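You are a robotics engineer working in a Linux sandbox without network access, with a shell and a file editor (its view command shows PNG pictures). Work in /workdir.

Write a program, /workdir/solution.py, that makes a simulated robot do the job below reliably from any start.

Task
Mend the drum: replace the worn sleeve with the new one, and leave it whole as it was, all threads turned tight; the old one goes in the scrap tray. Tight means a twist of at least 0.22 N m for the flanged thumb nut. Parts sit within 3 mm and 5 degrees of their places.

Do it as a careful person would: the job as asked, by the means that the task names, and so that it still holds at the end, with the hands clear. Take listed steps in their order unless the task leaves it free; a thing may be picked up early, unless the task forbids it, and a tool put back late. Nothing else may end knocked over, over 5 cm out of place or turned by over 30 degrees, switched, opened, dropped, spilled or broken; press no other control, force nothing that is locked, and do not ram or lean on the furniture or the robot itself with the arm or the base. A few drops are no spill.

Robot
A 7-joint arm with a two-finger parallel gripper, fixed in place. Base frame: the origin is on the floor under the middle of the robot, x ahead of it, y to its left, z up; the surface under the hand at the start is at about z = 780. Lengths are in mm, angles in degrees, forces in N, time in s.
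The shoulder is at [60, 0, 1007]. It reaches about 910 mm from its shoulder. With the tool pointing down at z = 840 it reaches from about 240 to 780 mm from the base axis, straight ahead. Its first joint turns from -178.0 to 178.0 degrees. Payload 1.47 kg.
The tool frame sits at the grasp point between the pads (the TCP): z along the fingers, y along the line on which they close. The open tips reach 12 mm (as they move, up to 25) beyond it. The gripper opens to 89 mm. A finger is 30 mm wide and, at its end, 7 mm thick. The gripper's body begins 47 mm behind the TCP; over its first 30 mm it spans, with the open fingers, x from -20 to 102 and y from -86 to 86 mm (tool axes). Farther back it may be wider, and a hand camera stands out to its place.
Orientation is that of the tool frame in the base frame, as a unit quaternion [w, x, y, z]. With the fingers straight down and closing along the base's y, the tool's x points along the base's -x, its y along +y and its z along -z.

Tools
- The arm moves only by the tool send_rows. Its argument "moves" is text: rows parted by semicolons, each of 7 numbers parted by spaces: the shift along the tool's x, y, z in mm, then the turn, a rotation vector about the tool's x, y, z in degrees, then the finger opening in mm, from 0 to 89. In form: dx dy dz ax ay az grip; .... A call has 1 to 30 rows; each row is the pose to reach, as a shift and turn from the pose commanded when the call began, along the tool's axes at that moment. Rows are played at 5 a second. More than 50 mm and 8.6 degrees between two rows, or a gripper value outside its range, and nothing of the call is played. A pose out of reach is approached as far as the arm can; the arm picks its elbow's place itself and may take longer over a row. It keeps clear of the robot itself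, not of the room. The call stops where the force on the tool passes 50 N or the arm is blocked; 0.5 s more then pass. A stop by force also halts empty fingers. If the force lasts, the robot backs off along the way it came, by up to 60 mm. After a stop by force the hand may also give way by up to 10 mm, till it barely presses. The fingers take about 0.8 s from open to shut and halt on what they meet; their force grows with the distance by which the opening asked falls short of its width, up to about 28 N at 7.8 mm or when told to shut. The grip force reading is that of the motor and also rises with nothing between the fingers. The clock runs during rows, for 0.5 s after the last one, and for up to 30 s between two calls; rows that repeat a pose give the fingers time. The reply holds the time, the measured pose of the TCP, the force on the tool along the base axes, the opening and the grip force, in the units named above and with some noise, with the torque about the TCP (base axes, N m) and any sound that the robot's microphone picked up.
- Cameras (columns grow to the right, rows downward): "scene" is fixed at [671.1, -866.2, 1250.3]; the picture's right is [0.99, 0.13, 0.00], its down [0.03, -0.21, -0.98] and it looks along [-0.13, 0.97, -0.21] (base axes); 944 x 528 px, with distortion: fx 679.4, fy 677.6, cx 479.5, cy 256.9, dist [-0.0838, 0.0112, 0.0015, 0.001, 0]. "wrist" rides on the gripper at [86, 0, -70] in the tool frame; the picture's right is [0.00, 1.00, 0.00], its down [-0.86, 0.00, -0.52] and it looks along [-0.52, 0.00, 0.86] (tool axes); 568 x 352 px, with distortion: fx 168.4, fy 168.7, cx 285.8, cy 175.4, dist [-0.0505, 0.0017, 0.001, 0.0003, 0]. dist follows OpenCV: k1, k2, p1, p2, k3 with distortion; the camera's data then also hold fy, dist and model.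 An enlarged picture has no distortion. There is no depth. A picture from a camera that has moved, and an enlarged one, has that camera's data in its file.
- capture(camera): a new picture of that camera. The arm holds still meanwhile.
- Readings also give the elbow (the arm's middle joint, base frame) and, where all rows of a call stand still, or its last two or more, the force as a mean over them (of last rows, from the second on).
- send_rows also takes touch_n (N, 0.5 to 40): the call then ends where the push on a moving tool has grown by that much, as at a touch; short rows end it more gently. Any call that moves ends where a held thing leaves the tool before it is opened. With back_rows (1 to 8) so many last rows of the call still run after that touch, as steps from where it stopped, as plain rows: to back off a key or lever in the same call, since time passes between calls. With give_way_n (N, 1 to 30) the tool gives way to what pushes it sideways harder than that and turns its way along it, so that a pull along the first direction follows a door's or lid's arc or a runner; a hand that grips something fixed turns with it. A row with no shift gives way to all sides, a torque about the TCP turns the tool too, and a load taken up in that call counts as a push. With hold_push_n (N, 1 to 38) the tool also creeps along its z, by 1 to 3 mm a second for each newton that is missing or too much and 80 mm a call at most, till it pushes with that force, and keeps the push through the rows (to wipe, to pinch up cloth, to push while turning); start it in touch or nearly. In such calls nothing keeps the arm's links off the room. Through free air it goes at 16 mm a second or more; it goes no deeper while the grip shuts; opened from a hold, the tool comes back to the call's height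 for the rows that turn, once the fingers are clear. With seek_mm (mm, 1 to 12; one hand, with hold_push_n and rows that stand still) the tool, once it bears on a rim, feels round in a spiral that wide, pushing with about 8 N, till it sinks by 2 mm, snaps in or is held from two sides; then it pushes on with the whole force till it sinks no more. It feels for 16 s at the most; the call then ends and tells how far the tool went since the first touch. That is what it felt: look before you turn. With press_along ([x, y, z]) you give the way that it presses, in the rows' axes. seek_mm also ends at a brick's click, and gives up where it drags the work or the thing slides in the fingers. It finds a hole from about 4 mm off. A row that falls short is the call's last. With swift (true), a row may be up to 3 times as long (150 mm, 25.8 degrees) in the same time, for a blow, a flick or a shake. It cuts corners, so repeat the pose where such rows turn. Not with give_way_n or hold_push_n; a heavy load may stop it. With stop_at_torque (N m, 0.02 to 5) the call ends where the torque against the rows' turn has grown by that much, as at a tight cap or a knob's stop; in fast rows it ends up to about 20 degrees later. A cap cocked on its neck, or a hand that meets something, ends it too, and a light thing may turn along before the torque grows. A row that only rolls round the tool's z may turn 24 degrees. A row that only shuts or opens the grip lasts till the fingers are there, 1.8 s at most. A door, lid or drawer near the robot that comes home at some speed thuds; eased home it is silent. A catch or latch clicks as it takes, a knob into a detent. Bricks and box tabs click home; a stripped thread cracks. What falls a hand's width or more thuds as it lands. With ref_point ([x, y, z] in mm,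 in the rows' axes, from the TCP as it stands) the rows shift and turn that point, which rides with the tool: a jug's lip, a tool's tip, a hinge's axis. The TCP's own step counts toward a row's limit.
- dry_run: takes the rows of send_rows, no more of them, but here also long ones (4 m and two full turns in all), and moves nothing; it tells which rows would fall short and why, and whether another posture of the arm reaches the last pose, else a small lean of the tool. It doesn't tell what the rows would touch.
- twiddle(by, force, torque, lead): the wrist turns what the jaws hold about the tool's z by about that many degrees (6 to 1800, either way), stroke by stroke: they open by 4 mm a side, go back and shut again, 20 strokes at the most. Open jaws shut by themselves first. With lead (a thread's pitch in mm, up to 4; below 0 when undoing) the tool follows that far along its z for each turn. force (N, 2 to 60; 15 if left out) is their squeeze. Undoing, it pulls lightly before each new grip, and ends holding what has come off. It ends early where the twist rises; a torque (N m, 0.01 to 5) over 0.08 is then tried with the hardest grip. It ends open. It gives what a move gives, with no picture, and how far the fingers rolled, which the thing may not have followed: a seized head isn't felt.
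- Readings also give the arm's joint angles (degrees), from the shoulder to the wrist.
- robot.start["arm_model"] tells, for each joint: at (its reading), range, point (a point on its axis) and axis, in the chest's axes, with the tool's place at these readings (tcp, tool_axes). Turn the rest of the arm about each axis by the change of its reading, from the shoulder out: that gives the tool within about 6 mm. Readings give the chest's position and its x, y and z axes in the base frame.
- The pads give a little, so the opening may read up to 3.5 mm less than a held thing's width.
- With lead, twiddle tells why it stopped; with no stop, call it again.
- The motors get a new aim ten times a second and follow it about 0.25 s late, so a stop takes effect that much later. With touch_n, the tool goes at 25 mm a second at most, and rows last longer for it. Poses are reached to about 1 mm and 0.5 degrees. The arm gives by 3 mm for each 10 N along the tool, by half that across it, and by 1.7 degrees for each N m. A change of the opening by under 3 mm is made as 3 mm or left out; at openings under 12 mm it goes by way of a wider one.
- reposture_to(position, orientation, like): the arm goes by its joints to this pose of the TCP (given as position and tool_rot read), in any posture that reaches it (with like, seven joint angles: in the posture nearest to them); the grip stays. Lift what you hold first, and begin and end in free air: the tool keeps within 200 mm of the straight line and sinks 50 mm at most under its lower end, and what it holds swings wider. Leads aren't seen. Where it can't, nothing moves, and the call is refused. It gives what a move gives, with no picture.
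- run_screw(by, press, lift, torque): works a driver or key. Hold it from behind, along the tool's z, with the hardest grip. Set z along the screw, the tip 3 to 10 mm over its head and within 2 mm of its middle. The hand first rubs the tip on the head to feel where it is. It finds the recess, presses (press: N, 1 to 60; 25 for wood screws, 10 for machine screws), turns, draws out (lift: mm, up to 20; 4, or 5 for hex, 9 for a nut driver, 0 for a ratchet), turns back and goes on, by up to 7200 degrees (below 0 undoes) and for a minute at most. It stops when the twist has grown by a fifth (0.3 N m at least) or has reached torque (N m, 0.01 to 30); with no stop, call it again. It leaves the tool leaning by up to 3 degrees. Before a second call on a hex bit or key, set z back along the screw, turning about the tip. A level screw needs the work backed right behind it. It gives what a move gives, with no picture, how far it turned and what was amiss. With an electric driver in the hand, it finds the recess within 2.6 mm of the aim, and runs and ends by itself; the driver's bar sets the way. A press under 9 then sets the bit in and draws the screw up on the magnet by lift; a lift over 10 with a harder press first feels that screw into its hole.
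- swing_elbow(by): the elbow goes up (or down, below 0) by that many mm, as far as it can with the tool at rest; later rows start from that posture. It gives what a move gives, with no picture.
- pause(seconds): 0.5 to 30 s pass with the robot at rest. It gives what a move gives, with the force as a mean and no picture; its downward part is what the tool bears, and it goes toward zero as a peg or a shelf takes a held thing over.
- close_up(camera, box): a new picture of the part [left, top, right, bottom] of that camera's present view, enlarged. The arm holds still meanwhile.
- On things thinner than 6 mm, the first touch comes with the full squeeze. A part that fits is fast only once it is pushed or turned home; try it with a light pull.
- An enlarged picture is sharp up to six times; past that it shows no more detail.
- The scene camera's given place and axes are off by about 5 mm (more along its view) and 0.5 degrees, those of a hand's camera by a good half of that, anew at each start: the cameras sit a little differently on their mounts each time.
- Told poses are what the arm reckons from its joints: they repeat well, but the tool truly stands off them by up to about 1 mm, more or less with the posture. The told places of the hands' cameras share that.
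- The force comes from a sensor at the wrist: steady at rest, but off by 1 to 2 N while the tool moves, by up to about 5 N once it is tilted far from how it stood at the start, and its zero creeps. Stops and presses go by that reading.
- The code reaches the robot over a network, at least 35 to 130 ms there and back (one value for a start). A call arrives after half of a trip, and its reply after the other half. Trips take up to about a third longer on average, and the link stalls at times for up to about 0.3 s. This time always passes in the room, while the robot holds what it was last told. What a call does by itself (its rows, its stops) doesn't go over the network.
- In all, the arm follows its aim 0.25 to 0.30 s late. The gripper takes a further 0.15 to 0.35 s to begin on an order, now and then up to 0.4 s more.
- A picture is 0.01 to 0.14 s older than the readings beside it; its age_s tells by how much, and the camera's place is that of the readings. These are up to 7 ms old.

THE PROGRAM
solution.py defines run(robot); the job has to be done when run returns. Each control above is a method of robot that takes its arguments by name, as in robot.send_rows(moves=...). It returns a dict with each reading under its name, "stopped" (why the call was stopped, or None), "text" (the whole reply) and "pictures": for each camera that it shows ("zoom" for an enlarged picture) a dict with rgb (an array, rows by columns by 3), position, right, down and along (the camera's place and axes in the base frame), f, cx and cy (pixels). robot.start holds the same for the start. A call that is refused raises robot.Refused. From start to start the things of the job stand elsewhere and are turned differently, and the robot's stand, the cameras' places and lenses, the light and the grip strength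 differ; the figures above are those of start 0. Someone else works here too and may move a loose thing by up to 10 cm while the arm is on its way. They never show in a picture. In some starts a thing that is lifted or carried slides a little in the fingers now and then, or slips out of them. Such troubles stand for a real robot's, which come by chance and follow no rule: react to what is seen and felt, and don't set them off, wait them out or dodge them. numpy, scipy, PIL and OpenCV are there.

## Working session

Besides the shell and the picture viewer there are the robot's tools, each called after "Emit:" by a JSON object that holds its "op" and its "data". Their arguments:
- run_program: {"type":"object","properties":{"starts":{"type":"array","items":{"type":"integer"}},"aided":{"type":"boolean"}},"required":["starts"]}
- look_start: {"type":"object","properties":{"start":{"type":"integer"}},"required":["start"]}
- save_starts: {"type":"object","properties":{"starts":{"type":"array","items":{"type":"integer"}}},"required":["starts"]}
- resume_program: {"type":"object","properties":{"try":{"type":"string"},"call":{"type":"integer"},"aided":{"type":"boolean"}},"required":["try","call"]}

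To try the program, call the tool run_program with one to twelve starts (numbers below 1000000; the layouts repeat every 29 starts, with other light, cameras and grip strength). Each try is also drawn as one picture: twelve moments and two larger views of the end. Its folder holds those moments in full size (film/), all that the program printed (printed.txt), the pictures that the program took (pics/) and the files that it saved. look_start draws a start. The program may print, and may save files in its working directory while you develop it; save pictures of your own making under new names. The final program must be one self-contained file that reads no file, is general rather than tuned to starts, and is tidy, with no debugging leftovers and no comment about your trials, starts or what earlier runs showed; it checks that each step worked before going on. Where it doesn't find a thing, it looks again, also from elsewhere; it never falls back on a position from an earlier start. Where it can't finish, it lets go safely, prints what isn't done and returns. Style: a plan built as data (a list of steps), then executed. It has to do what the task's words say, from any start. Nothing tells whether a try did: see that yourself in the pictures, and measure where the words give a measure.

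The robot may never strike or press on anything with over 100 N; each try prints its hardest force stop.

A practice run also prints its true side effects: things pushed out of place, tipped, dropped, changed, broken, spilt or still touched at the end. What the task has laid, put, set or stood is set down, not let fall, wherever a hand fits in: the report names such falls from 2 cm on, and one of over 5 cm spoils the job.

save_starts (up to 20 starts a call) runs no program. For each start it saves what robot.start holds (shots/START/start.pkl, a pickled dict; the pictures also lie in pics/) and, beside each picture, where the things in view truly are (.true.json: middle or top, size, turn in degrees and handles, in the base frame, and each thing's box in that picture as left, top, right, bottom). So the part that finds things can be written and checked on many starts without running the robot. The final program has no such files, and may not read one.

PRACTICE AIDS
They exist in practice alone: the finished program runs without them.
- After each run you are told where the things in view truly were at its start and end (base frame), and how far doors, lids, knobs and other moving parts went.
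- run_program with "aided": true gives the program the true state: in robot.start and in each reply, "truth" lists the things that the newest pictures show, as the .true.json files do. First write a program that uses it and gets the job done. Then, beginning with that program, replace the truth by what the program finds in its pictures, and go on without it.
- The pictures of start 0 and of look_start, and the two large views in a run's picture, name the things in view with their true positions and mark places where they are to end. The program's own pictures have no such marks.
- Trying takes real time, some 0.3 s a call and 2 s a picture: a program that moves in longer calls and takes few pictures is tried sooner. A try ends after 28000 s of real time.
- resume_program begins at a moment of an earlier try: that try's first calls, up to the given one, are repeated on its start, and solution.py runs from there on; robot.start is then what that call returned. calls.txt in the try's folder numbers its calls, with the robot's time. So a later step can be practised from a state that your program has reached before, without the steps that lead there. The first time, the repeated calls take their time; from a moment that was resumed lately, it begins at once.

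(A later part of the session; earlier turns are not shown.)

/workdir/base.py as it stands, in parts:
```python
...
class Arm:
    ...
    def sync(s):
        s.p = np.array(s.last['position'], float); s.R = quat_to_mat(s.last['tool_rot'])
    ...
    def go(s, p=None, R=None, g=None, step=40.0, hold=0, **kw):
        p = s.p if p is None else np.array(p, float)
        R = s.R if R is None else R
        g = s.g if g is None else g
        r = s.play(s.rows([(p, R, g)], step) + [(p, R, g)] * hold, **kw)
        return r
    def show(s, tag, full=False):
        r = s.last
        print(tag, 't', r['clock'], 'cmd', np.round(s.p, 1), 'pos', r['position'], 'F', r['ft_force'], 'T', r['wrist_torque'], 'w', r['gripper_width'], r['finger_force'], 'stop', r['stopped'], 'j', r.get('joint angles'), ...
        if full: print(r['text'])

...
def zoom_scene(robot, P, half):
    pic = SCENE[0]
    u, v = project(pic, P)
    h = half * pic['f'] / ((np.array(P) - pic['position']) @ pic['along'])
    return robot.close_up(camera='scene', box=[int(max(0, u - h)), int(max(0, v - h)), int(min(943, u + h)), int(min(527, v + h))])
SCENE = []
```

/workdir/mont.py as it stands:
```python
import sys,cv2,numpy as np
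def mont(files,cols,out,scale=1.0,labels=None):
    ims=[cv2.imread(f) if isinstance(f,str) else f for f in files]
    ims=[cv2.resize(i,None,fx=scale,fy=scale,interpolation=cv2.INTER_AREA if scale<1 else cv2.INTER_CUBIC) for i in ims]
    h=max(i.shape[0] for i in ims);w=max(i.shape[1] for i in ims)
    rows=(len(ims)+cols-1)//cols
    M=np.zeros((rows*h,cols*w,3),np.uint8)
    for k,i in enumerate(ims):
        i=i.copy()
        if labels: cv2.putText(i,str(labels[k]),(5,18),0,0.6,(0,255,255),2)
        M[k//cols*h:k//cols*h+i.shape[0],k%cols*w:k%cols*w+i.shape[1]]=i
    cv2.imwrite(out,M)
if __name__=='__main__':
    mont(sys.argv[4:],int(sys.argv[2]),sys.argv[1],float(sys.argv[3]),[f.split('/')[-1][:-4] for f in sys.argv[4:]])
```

View /workdir/v/a.jpg

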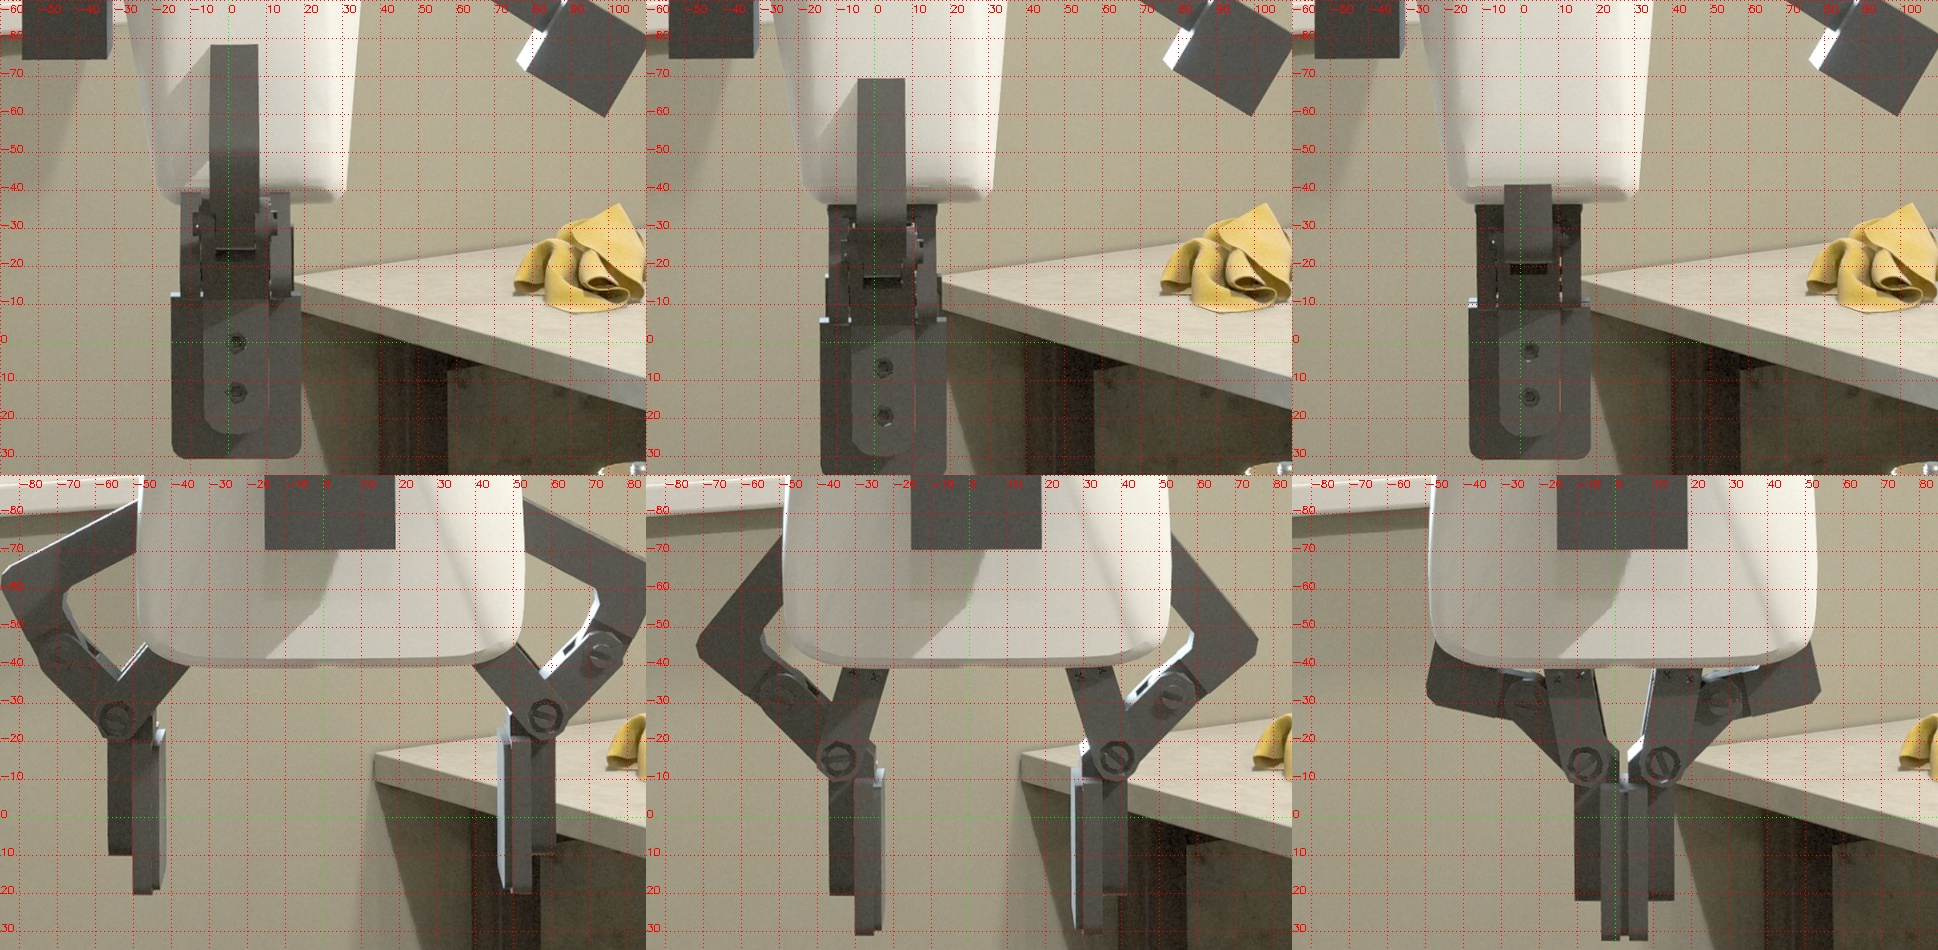

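View /workdir/v/b.jpg

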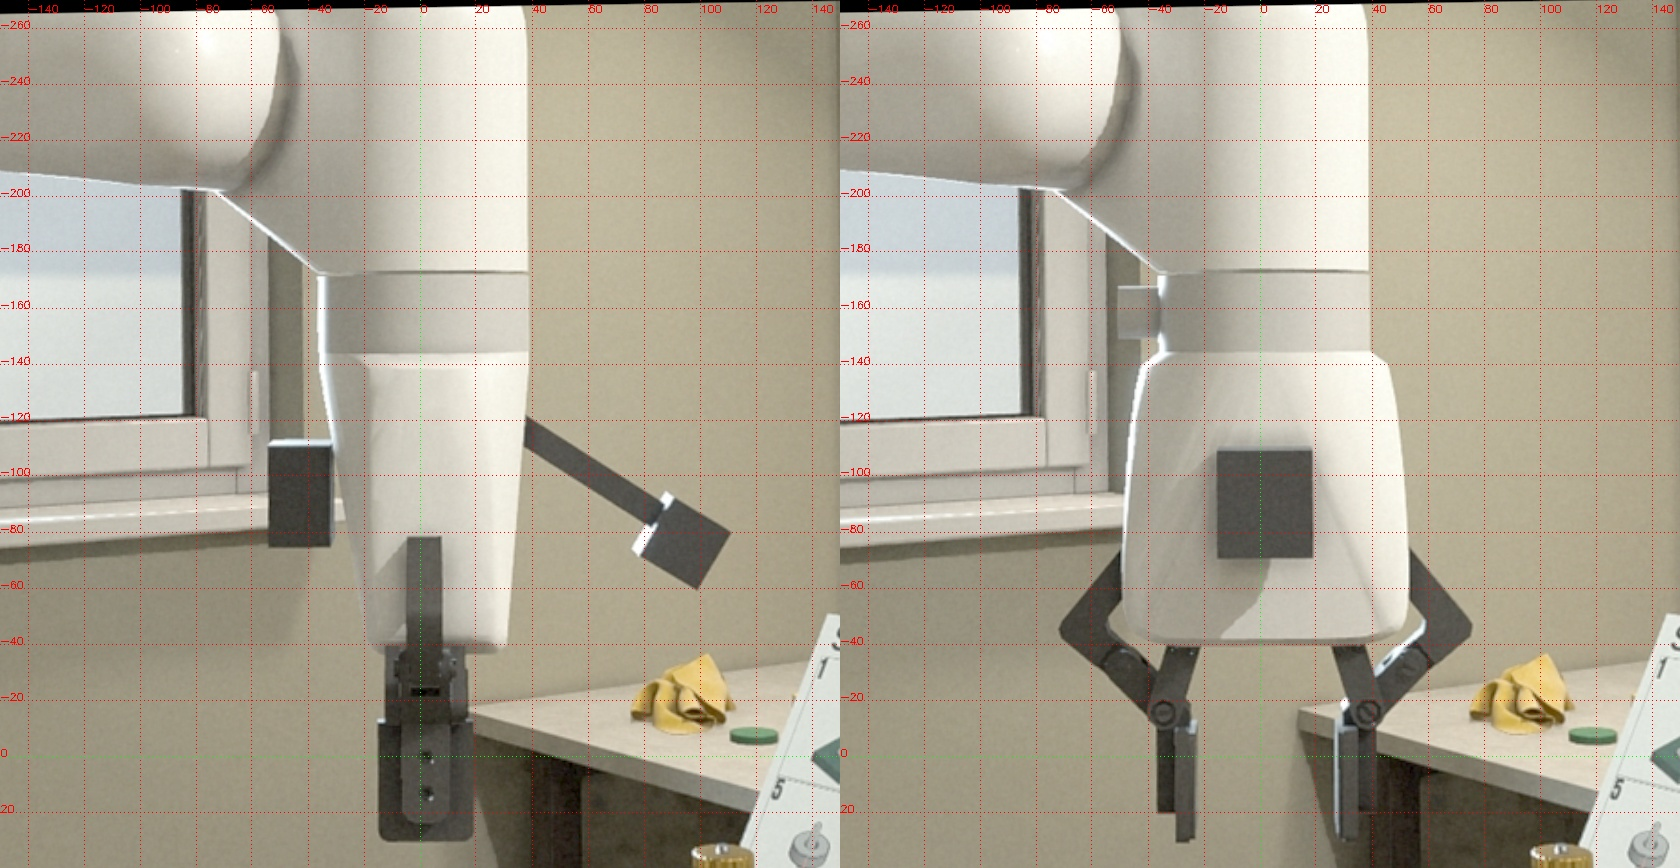

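```bash
cd /workdir && cat >> base.py <<'E'

def quat(R):
    x = Rot.from_matrix(R).as_quat(); return [float(x[3]), float(x[0]), float(x[1]), float(x[2])]

def lean(heading, tilt):
    """Tool x (the camera side) points along heading; the hand leans that way by tilt."""
    return Rot.from_euler('ZY', [heading, tilt], degrees=True).as_matrix() @ np.diag([1.0, -1.0, -1.0])

def thing(r, name):
    return [t for t in r['truth'] if t['name'] == name]
def tell(r, *names):
    for n in names:
        for t in thing(r, n):
            print('     ', n, t['centre'], t['yaw'], t['tilt'])
E
cat > t3.py <<'E'
def run(robot):
    import time
    a = Arm(robot)
    SCENE.append(robot.start['pictures']['scene'])
    c = np.array([596, 297, 0.])
    R = lean(30, 0)
    a.last = robot.reposture_to(position=[596, 297, 1100], orientation=quat(R), like=[30, 0, 0, 90, 0, 90, 0]); a.sync(); a.show('rep')
    a.go(c + [0, 0, 1000], R, 60); a.show('above')
    a.go(c + [0, 0, 962], R, 60, step=10); a.show('at')
    a.go(g=25, hold=2); a.show('grip', True)
    zoom_scene(robot, c + [0, 0, 945], 40)
    robot.close_up(camera='wrist', box=[216, 140, 356, 280])
    for k in range(8):
        t = time.time()
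        a.last = robot.twiddle(by=-360 if k < 2 else -1800, lead=-1.25, force=20); a.sync(); a.show('tw', True)
        print(time.time() - t)
        r = zoom_scene(robot, c + [0, 0, 945], 40)
        tell(r, 'flanged thumb nut', 'arbor block', 'yellow sleeve')
        if a.last['gripper_width'] < 37: break
E
cat base.py t3.py > solution.py
```

```text
(no output)
```

Emit:
{"op": "run_program", "data": {"starts": [0], "aided": true}}

```text
start 0: the program ran to its end; ended at 353 s after 18 calls; force stops 0; side effects: dr nut is still touched; picture: runs/005_start0/film.png
truly, at the start (base frame, mm): arbor block middle [596.0, 297.0, 867.0], turned -47.0 degrees; new sleeve middle [718.0, 167.0, 796.0], turned -43.0 degrees; spacer ring middle [596.0, 297.0, 848.0], turned -47.0 degrees; blue sleeve middle [596.0, 297.0, 870.0], turned -47.0 degrees; spacer ring middle [596.0, 297.0, 892.0], turned -47.0 degrees; yellow sleeve middle [596.0, 297.0, 914.0], turned -47.0 degrees; flanged thumb nut middle [596.0, 297.0, 940.0], turned -47.0 degrees; worn sleeve middle [596.0, 297.0, 826.0], turned -47.0 degrees; scrap top [452.0, 398.0, 784.0], turned -63.0 degrees
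truly, at the end (base frame, mm): arbor block middle [596.0, 297.0, 867.0], turned -47.0 degrees; new sleeve middle [718.0, 167.0, 796.0], turned -43.0 degrees; spacer ring middle [596.0, 297.0, 848.0], turned -47.0 degrees; blue sleeve middle [596.0, 297.0, 870.0], turned -47.0 degrees; spacer ring middle [596.0, 297.0, 892.0], turned -47.0 degrees; yellow sleeve middle [596.0, 297.0, 914.0], turned -47.0 degrees; flanged thumb nut middle [597.0, 296.0, 952.0], turned 131.0 degrees; worn sleeve middle [596.0, 297.0, 826.0], turned -47.0 degrees; scrap top [452.0, 398.0, 784.0], turned -63.0 degrees; wooden holder middle [509.0, 141.0, 859.0], turned -45.0 degrees; leaflet middle [768.0, 391.0, 913.0], turned -43.0 degrees; scrap tray middle [452.0, 398.0, 797.0], turned -63.0 degrees
     arbor block [596.0, 297.0, 867.0] -47.0 0
      yellow sleeve [596.0, 297.0, 914.0] -47.0 0
tw t 214.0 cmd [596.1 297.  971.3] pos [596.1, 297.0, 971.3] F [0.0, 0.2, 0.0] T [-0.02, -0.01, 0.0] w 48.0 0.0 stop None j [3.5, 32.9, 36.4, 77.4, -19.7, 75.8, -159.5] []
clock: 214.0
position: [596.1, 297.0, 971.3]
tool_rot: [0.003, -0.171, 0.985, -0.002]
ft_force: [0.0, 0.2, 0.0]
mean force: [-0.18, 0.02, -0.26]
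wrist_torque: [-0.02, -0.01, 0.0]
gripper_width: 48.0
finger_force: 0.0
joint angles: [3.5, 32.9, 36.4, 77.4, -19.7, 75.8, -159.5]
elbow: [251.9, 43.1, 1230.1]
chest position: [-0.1, 0.1, 1007.0]
chest axes: [[1.0, 0.0, 0.0], [0.0, 1.0, 0.0], [0.0, 0.0, 1.0]]
fingers rolled: -720.0
strokes: 5
136.31500220298767
      flanged thumb nut [596.0, 297.0, 947.0] 132.0 0
      arbor block [596.0, 297.0, 867.0] -47.0 0
      yellow sleeve [596.0, 297.0, 914.0] -47.0 0
tw t 279.0 cmd [595.2 296.8 973.4] pos [595.2, 296.8, 973.4] F [-0.1, 0.1, 0.2] T [-0.01, -0.02, 0.0] w 48.0 0.0 stop None j [23.5, 28.1, 7.8, 78.3, -4.4, 73.4, 13.2] []
clock: 279.0
position: [595.2, 296.8, 973.4]
tool_rot: [0.003, 0.987, 0.16, 0.005]
ft_force: [-0.1, 0.1, 0.2]
mean force: [-0.23, 0.01, 0.06]
wrist_torque: [-0.01, -0.02, 0.0]
gripper_width: 48.0
finger_force: 0.0
joint angles: [23.5, 28.1, 7.8, 78.3, -4.4, 73.4, 13.2]
elbow: [225.9, 80.0, 1241.0]
chest position: [-0.1, 0.1, 1007.0]
chest axes: [[1.0, 0.0, 0.0], [0.0, 1.0, 0.0], [0.0, 0.0, 1.0]]
fingers rolled: -357.0
strokes: 6
134.19400835037231
      flanged thumb nut [596.0, 297.0, 947.0] -64.0 0
      arbor block [596.0, 297.0, 867.0] -47.0 0
      yellow sleeve [596.0, 297.0, 914.0] -47.0 0
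tw t 352.5 cmd [595.8 296.3 979.9] pos [595.8, 296.3, 979.9] F [-0.3, 0.1, -1.4] T [0.01, -0.04, 0.0] w 31.2 28.2 stop it has come off its thread and is still held j [3.1, 32.0, 36.8, 77.5, -19.7, 75.9, -158.0] []
clock: 352.5
position: [595.8, 296.3, 979.9]
tool_rot: [0.009, -0.158, 0.987, -0.002]
ft_force: [-0.3, 0.1, -1.4]
wrist_torque: [0.01, -0.04, 0.0]
gripper_width: 31.2
finger_force: 28.2
joint angles: [3.1, 32.0, 36.8, 77.5, -19.7, 75.9, -158.0]
elbow: [249.0, 42.0, 1233.0]
chest position: [-0.1, 0.1, 1007.0]
chest axes: [[1.0, 0.0, 0.0], [0.0, 1.0, 0.0], [0.0, 0.0, 1.0]]
fingers rolled: -721.0
strokes: 8
stopped: it has come off its thread and is still held
175.94321870803833
      flanged thumb nut [597.0, 296.0, 952.0] 131.0 1
      arbor block [596.0, 297.0, 867.0] -47.0 0
      yellow sleeve [596.0, 297.0, 914.0] -47.0 0
```

```bash
cd /workdir; d=$(ls -d runs/* | tail -1); grep -v -e ^chest -e ^elbow -e ^tool_rot -e ^position -e ^ft_f -e ^wrist_t -e ^gripper_w -e ^finger_f -e ^joint -e ^clock $d/printed.txt | cut -c1-400; python3 mont.py v/a.jpg 3 0.7 $d/pics/*zoom.png
```

```text
rep t 3.1 cmd [ 596.4  296.8 1100. ] pos [596.4, 296.8, 1100.0] F [-0.2, 0.2, 0.1] T [-0.02, -0.04, 0.0] w 88.8 0.1 stop None j [30.4, 34.7, -2.9, 46.6, 1.6, 98.7, -1.5] []
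above t 4.4 cmd [ 596.  297. 1000.] pos [594.8, 296.9, 999.3] F [-0.2, -0.1, -0.4] T [0.0, -0.03, 0.0] w 60.0 0.1 stop None j [30.8, 28.4, -2.5, 73.3, 1.1, 78.5, -2.0] []
at t 5.8 cmd [596. 297. 962.] pos [594.8, 297.4, 961.8] F [0.0, -0.1, 0.0] T [0.01, 0.0, 0.0] w 60.0 0.0 stop None j [30.8, 28.8, -2.3, 78.9, 1.1, 72.6, -1.9] []
grip t 7.8 cmd [596. 297. 962.] pos [595.3, 296.5, 962.0] F [-0.5, -2.6, 0.0] T [-0.11, -0.09, -0.05] w 33.2 27.6 stop None j [30.7, 28.6, -2.3, 79.2, 1.2, 72.3, -1.9] []
mean force: [-0.09, -1.3, 0.05]
tw t 44.7 cmd [596.2 296.9 963.4] pos [596.2, 296.9, 963.4] F [-0.3, -0.1, -0.2] T [0.01, -0.06, 0.0] w 50.0 0.1 stop None j [26.6, 29.2, 3.2, 77.8, -1.4, 73.4, -0.1] []
mean force: [-0.05, 0.09, 0.07]
fingers rolled: -360.0
strokes: 4
90.50006890296936
      flanged thumb nut [596.0, 297.0, 941.0] -37.0 0
      arbor block [596.0, 297.0, 867.0] -47.0 0
      yellow sleeve [596.0, 297.0, 914.0] -47.0 0
tw t 82.1 cmd [596.  296.7 964.6] pos [596.0, 296.7, 964.6] F [-0.1, -0.3, -0.1] T [0.06, -0.02, 0.0] w 48.0 0.0 stop None j [24.5, 29.5, 5.9, 77.3, -2.5, 74.1, 0.8] []
mean force: [-0.12, -0.28, -0.02]
fingers rolled: -360.0
strokes: 4
91.44065642356873
      flanged thumb nut [596.0, 297.0, 942.0] -38.0 0
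      arbor block [596.0, 297.0, 867.0] -47.0 0
      yellow sleeve [596.0, 297.0, 914.0] -47.0 0
tw t 151.2 cmd [596.7 297.4 968.6] pos [596.7, 297.4, 968.6] F [-0.1, 0.1, 0.2] T [-0.02, -0.03, 0.0] w 48.0 0.2 stop None j [4.1, 33.8, 35.9, 76.1, -19.7, 76.9, -160.0] []
mean force: [-0.08, -0.02, 0.23]
fingers rolled: -890.0
strokes: 6
142.83400797843933
      flanged thumb nut [596.0, 297.0, 945.0] 133.0 0
      arbor block [596.0, 297.0, 867.0] -47.0 0
      yellow sleeve [596.0, 297.0, 914.0] -47.0 0
tw t 214.0 cmd [596.1 297.  971.3] pos [596.1, 297.0, 971.3] F [0.0, 0.2, 0.0] T [-0.02, -0.01, 0.0] w 48.0 0.0 stop None j [3.5, 32.9, 36.4, 77.4, -19.7, 75.8, -159.5] []
mean force: [-0.18, 0.02, -0.26]
fingers rolled: -720.0
strokes: 5
136.31500220298767
      flanged thumb nut [596.0, 297.0, 947.0] 132.0 0
      arbor block [596.0, 297.0, 867.0] -47.0 0
      yellow sleeve [596.0, 297.0, 914.0] -47.0 0
tw t 279.0 cmd [595.2 296.8 973.4] pos [595.2, 296.8, 973.4] F [-0.1, 0.1, 0.2] T [-0.01, -0.02, 0.0] w 48.0 0.0 stop None j [23.5, 28.1, 7.8, 78.3, -4.4, 73.4, 13.2] []
mean force: [-0.23, 0.01, 0.06]
fingers rolled: -357.0
strokes: 6
134.19400835037231
      flanged thumb nut [596.0, 297.0, 947.0] -64.0 0
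      arbor block [596.0, 297.0, 867.0] -47.0 0
      yellow sleeve [596.0, 297.0, 914.0] -47.0 0
tw t 352.5 cmd [595.8 296.3 979.9] pos [595.8, 296.3, 979.9] F [-0.3, 0.1, -1.4] T [0.01, -0.04, 0.0] w 31.2 28.2 stop it has come off its thread and is still held j [3.1, 32.0, 36.8, 77.5, -19.7, 75.9, -158.0] []
fingers rolled: -721.0
strokes: 8
stopped: it has come off its thread and is still held
175.94321870803833
      flanged thumb nut [597.0, 296.0, 952.0] 131.0 1
      arbor block [596.0, 297.0, 867.0] -47.0 0
      yellow sleeve [596.0, 297.0, 914.0] -47.0 0
```

View /workdir/v/a.jpg

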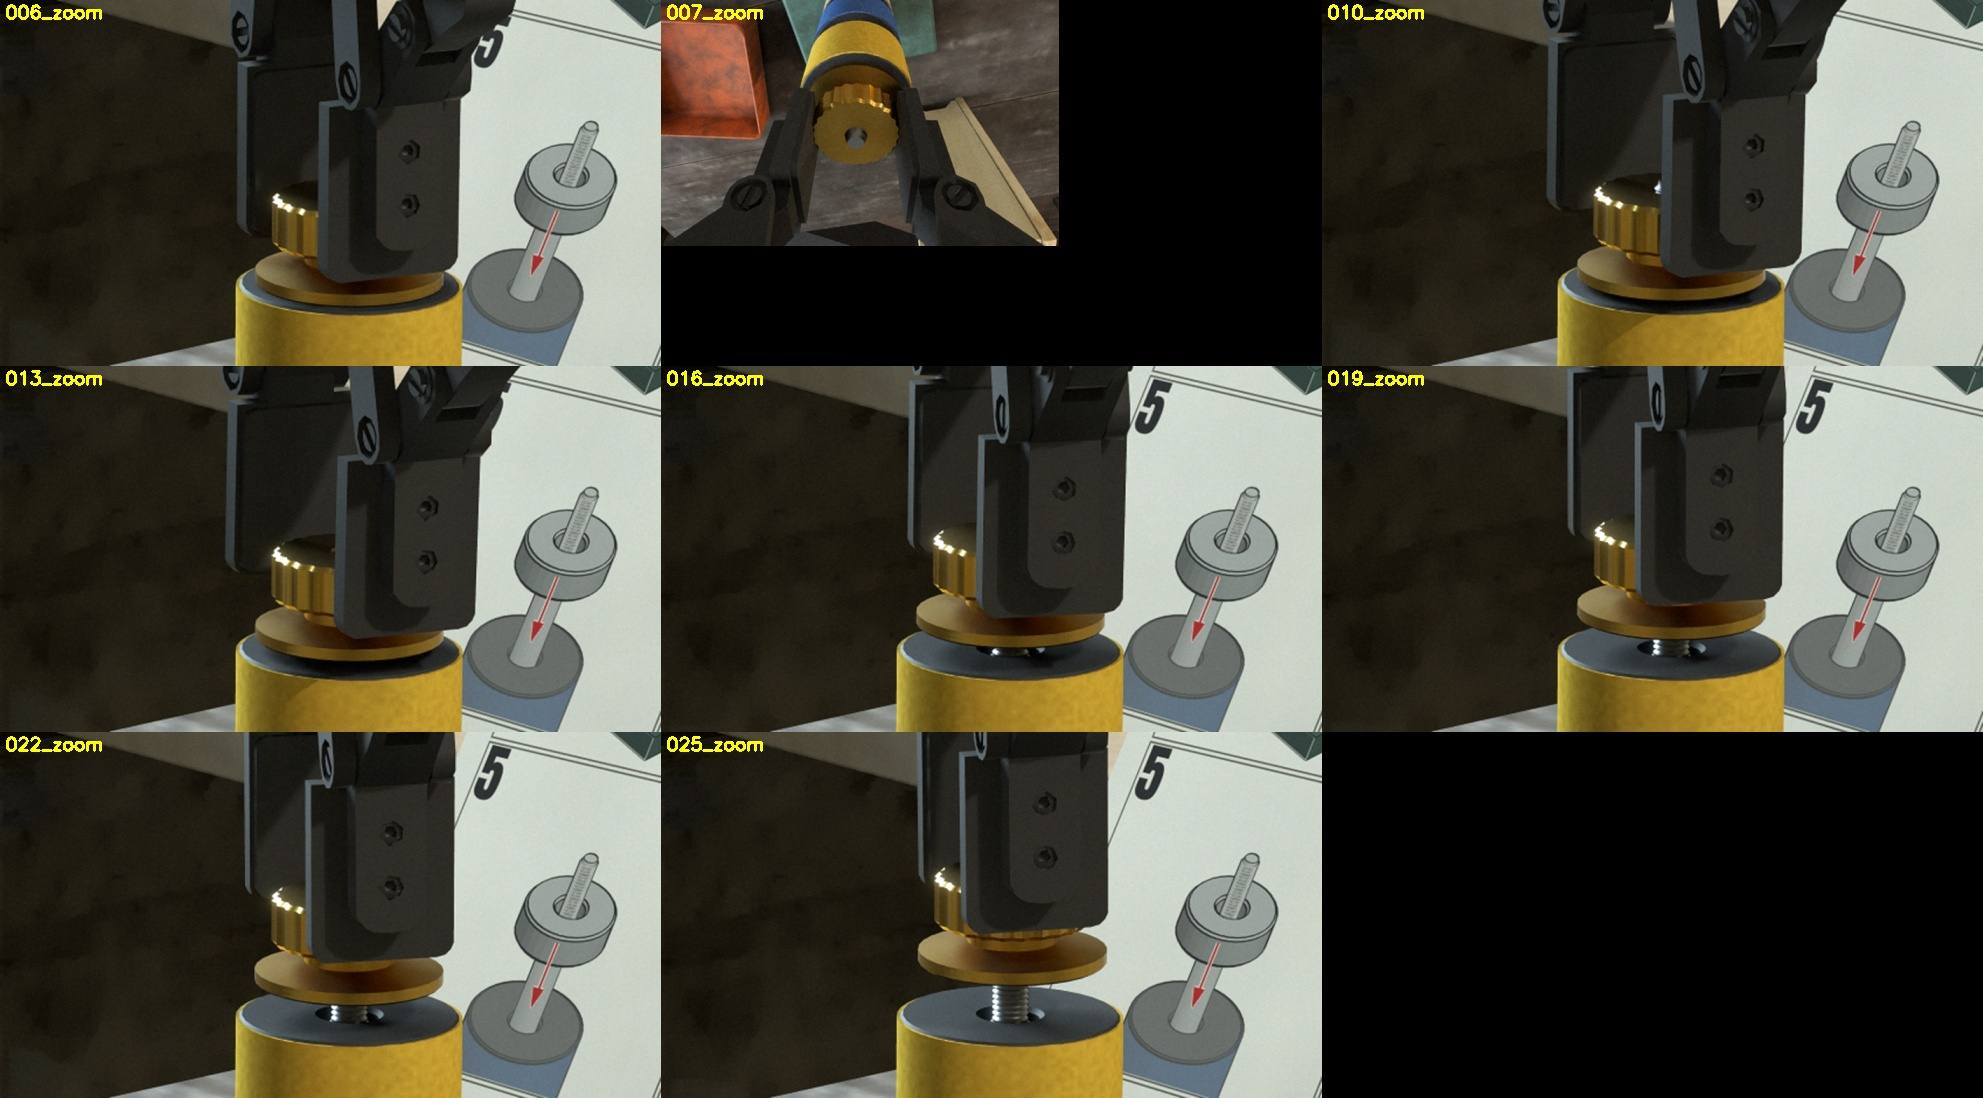

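```bash
cd /workdir && cat > kin.py <<'E'
class Kinematics:
    def __init__(self, start):
        model = start['arm_model']
        chest = np.array(start['chest position'])
        self.at = np.array(model['at'])
        self.low, self.high = np.array(model['range']).T
        self.points = np.array(model['point']) + chest
        self.axes = np.array(model['axis'])
        self.axes /= np.linalg.norm(self.axes, axis=1, keepdims=True)
        self.tcp = np.array(model['tcp']) + chest
        self.tool = Rot.from_matrix(np.array(model['tool_axes']).T).as_matrix()

    def forward(self, q):
        """Joint points, joint axes, TCP and tool rotation for a batch of joint angles."""
        turn = np.tile(np.eye(3), (len(q), 1, 1))
        place, before = np.tile(self.points[0], (len(q), 1)), self.points[0]
        points, axes = [], []
        for k in range(7):
            place = place + turn @ (self.points[k] - before)
            before = self.points[k]
            points.append(place)
            axes.append(turn @ self.axes[k])
            turn = turn @ Rot.from_rotvec(np.radians(q[:, k] - self.at[k])[:, None] * self.axes[k]).as_matrix()
        return np.stack(points, 1), np.stack(axes, 1), place + turn @ (self.tcp - before), turn @ self.tool

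    def solve(self, p, R, q=None, rounds=30):
        p, R = np.atleast_2d(p), np.reshape(R, (-1, 3, 3))
        if q is None:
            wrist = p - 247 * R[:, :, 2] - self.points[0]
            q = np.tile([0.0, 20, 0, 80, 0, 70, 0], (len(p), 1))
            q[:, 0] = np.degrees(np.arctan2(wrist[:, 1], wrist[:, 0]))
            q[:, 6] = (q[:, 0] - np.degrees(np.arctan2(R[:, 1, 0], R[:, 0, 0])) + 180) % 360 - 180
        free = [0, 1, 3, 4, 5, 6]
        for _ in range(rounds):
            points, axes, tcp, tool = self.forward(q)
            error = np.hstack([(p - tcp) / 300, Rot.from_matrix(R @ tool.transpose(0, 2, 1)).as_rotvec()])
            J = np.concatenate([np.cross(axes, tcp[:, None] - points) / 300, axes], 2)[:, free]
            step = np.linalg.solve(J @ J.transpose(0, 2, 1) + 1e-3 * np.eye(6), J @ error[..., None])[..., 0]
            q[:, free] += np.degrees(step / np.maximum(1, np.abs(step).max(1, keepdims=True) / 0.4))
        q[:, 6] = (q[:, 6] + 180) % 360 - 180
        return q, np.linalg.norm(error, axis=1) < 2e-3
E
cat > k1.py <<'E'
from base import *
exec(open('kin.py').read())
d=pickle.load(open('shots/0/start.pkl','rb'))
K=Kinematics(d)
np.set_printoptions(suppress=True,precision=1,linewidth=200)
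print(K.forward(np.array([[3.1, 32.0, 36.8, 77.5, -19.7, 75.9, -158.0],[30.8, 28.8, -2.3, 78.9, 1.1, 72.6, -1.9]]))[2])
for r in (330,450,610,680,800):
  for z in (800,990):
    print(r,z)
    H=np.arange(0,181,20)
    q,ok=K.solve(np.tile([60+r,0,z],(len(H),1)),np.array([lean(h,40) for h in H]))
    for h,a,b in zip(H,q,ok):
        if b: print('   ',h,a)
E
python3 k1.py
```

```text
[[595.5 296.7 979.7]
 [594.5 297.5 961.2]]
330 800
    0 [ -0.   21.9   0.  120.   -0.   78.2  -0. ]
    20 [  6.1  20.9   0.  121.6  -9.1  76.8  -8.6]
    40 [ 11.8  18.1   0.  126.3 -18.5  73.  -16.7]
    60 [ 16.6  13.7   0.  133.3 -28.6  67.1 -23.9]
    80 [ 19.9   8.1   0.  142.  -40.2  59.7 -30. ]
    100 [ 20.8   1.7   0.  151.1 -54.1  51.2 -35.1]
    120 [ 17.7  -5.    0.  159.7 -72.   41.3 -39.2]
    140 [  9.6 -10.2   0.  165.4 -96.6  29.5 -40.4]
    160 [   0.2  -11.2    0.   165.  -132.5   17.6  -30.3]
    180 [ -0.    7.5   0.  181.5  -0.  -49.  180. ]
330 990
    0 [ -0.    6.5   0.  106.8  -0.  106.7  -0. ]
    20 [  6.8   5.1   0.  108.7  -8.7 105.3 -12.5]
    40 [ 13.2   1.2   0.  114.  -17.2 101.2 -24.6]
    60 [ 18.9  -5.1   0.  121.9 -25.1  95.  -36.1]
    80 [ 23.3 -13.4   0.  131.4 -32.5  87.3 -47.7]
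    100 [ 25.6 -23.7   0.  141.8 -39.3  77.9 -60.3]
    120 [ 24.4 -35.5   0.  152.3 -44.3  66.4 -75.9]
    140 [ 17.8 -47.9   0.  162.2 -44.3  51.2 -98. ]
    160 [   6.8  -57.8    0.   170.6  -31.    34.3 -132.5]
    180 [ -0.  -61.4   0.  174.5   0.   26.9 180. ]
450 800
    0 [-0.  41.7  0.  86.8 -0.  91.5 -0. ]
    20 [  5.1  40.3   0.   89.4  -9.5  89.3 -11.4]
    40 [  9.8  36.5   0.   96.5 -19.   83.3 -21.7]
    60 [ 13.5  31.    0.  106.5 -28.9  74.6 -30.6]
    80 [ 15.7  24.6   0.  117.8 -40.1  64.1 -37.7]
    100 [ 15.5  18.1   0.  128.8 -53.7  52.6 -43.2]
    120 [ 12.3  12.4   0.  138.  -71.1  40.3 -46.7]
    140 [  6.    8.7   0.  143.3 -94.3  27.6 -46.7]
    160 [  -0.9    8.3    0.   142.5 -126.8   15.2  -37.4]
    180 [ -0.   15.5   0.  160.   -0.  -35.4 180. ]
450 990
    0 [ -0.   31.9   0.   70.9  -0.  117.2  -0. ]
    20 [  5.7  29.8   0.   74.4 -10.1 114.5 -15.3]
    40 [ 10.8  24.3   0.   83.5 -19.2 107.5 -29.1]
    60 [ 15.   16.6   0.   95.5 -27.3  97.6 -41.4]
    80 [ 17.7   7.7   0.  108.6 -34.8  86.  -52.7]
    100 [ 18.4  -1.9   0.  121.5 -41.7  72.8 -64.3]
    120 [ 15.9 -11.4   0.  133.3 -47.7  57.5 -77.6]
    140 [  9.7 -19.4   0.  143.2 -50.4  39.5 -94.9]
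    160 [   1.1  -23.9    0.   150.8  -42.5   20.1 -122.8]
    180 [ -0.  -25.2   0.  155.8   0.    9.3 180. ]
610 800
    60 [ 11.6  65.8   0.   46.  -28.9  96.4 -44.3]
    80 [ 12.8  51.2   0.   73.2 -37.5  76.8 -51.3]
    100 [ 12.3  41.5   0.   91.5 -48.   59.8 -57.8]
    120 [  9.4  34.4   0.  104.7 -61.2  43.4 -63.2]
    140 [  4.2  30.3   0.  112.4 -77.7  27.3 -67.1]
    160 [ -2.4  29.8   0.  113.3 -98.9  11.3 -67.3]
    180 [ -0.   31.1   0.  127.5   0.  -18.6 180. ]
610 990
    80 [ 14.2  41.2   0.   60.2 -36.1  96.  -64. ]
    100 [ 13.9  27.4   0.   83.5 -41.3  76.5 -73.4]
    120 [ 11.5  17.3   0.   99.9 -46.   57.9 -84.8]
    140 [  6.7  10.3   0.  111.6 -48.2  38.8 -99.8]
    160 [   0.9    6.8    0.   119.5  -41.2   20.4 -124.3]
    180 [ -0.    5.9   0.  124.5   0.    9.6 180. ]
680 800
    100 [ 11.6  55.4   0.   67.6 -44.6  66.3 -66.3]
    120 [  8.9  45.7   0.   86.  -55.1  47.  -72.3]
    140 [  4.1  40.5   0.   96.4 -67.4  29.  -78.8]
    160 [ -2.1  39.3   0.  100.  -79.5  11.6 -86.8]
    180 [ -0.   39.5   0.  111.    0.  -10.4 180. ]
680 990
    100 [ 13.   45.1   0.   56.  -40.3  83.4 -80.6]
    120 [ 10.5  31.2   0.   80.  -43.6  61.5 -90.3]
    140 [   6.3   23.1    0.    94.4  -44.4   41.6 -105. ]
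    160 [   1.4   19.2    0.   103.3  -35.9   23.6 -129.7]
    180 [ -0.   18.1   0.  108.    0.   13.9 180. ]
800 800
    140 [   5.    65.1    0.    55.   -46.3   38.9 -103.4]
    160 [   0.5   60.     0.    67.3  -42.6   19.4 -123.1]
    180 [ -0.   58.8   0.   73.5   0.    7.6 180. ]
800 990
    140 [   6.5   53.7    0.    46.3  -34.5   55.3 -119.7]
    160 [   2.5   44.7    0.    64.2  -24.8   35.9 -141.9]
    180 [ -0.   42.5   0.   69.6   0.   27.9 180. ]
```

```bash
cd /workdir && cat > t4.py <<'E'
def run(robot):
    a = Arm(robot)
    K = Kinematics(robot.start)
    c = np.array(thing(robot.start, 'arbor block')[0]['centre'])
    S = K.points[0]
    r = np.linalg.norm((c - S)[:2]); az = np.arctan2(c[1] - S[1], c[0] - S[0])
    out = []
    far, near = r + 20, max(340, r - 220)
    for k, (rad, side, tilt) in enumerate([(near, 0, -15), (near, -200, -15), (far, -230, -25), (far, 0, -25), (far, 230, -25), (near, 200, -15)]):
        h = az + side / rad
        R = lean(np.degrees(h), tilt)
        p = np.array([S[0] + rad * np.cos(h), S[1] + rad * np.sin(h), 1220]) - R @ [86, 0, -70]
        q, ok = K.solve(p, R)
        if k == 0:
            try:
                a.last = robot.reposture_to(position=list(p), orientation=quat(R), like=list(q[0])); a.sync()
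            except robot.Refused as e:
                print('refused', e); return
        else:
            a.go(p, R, step=48)
        a.show(str(np.round(q[0])) + str(ok))
        x = robot.capture(camera='wrist')
        out.append(dict(reply={k: v for k, v in a.last.items() if k != 'pictures'}, pic=x['pictures']['wrist'], truth=x['truth']))
    pickle.dump(dict(start=robot.start, views=out), open('survey.pkl', 'wb'))
E
cat base.py kin.py t4.py > solution.py
```

```text
(no output)
```

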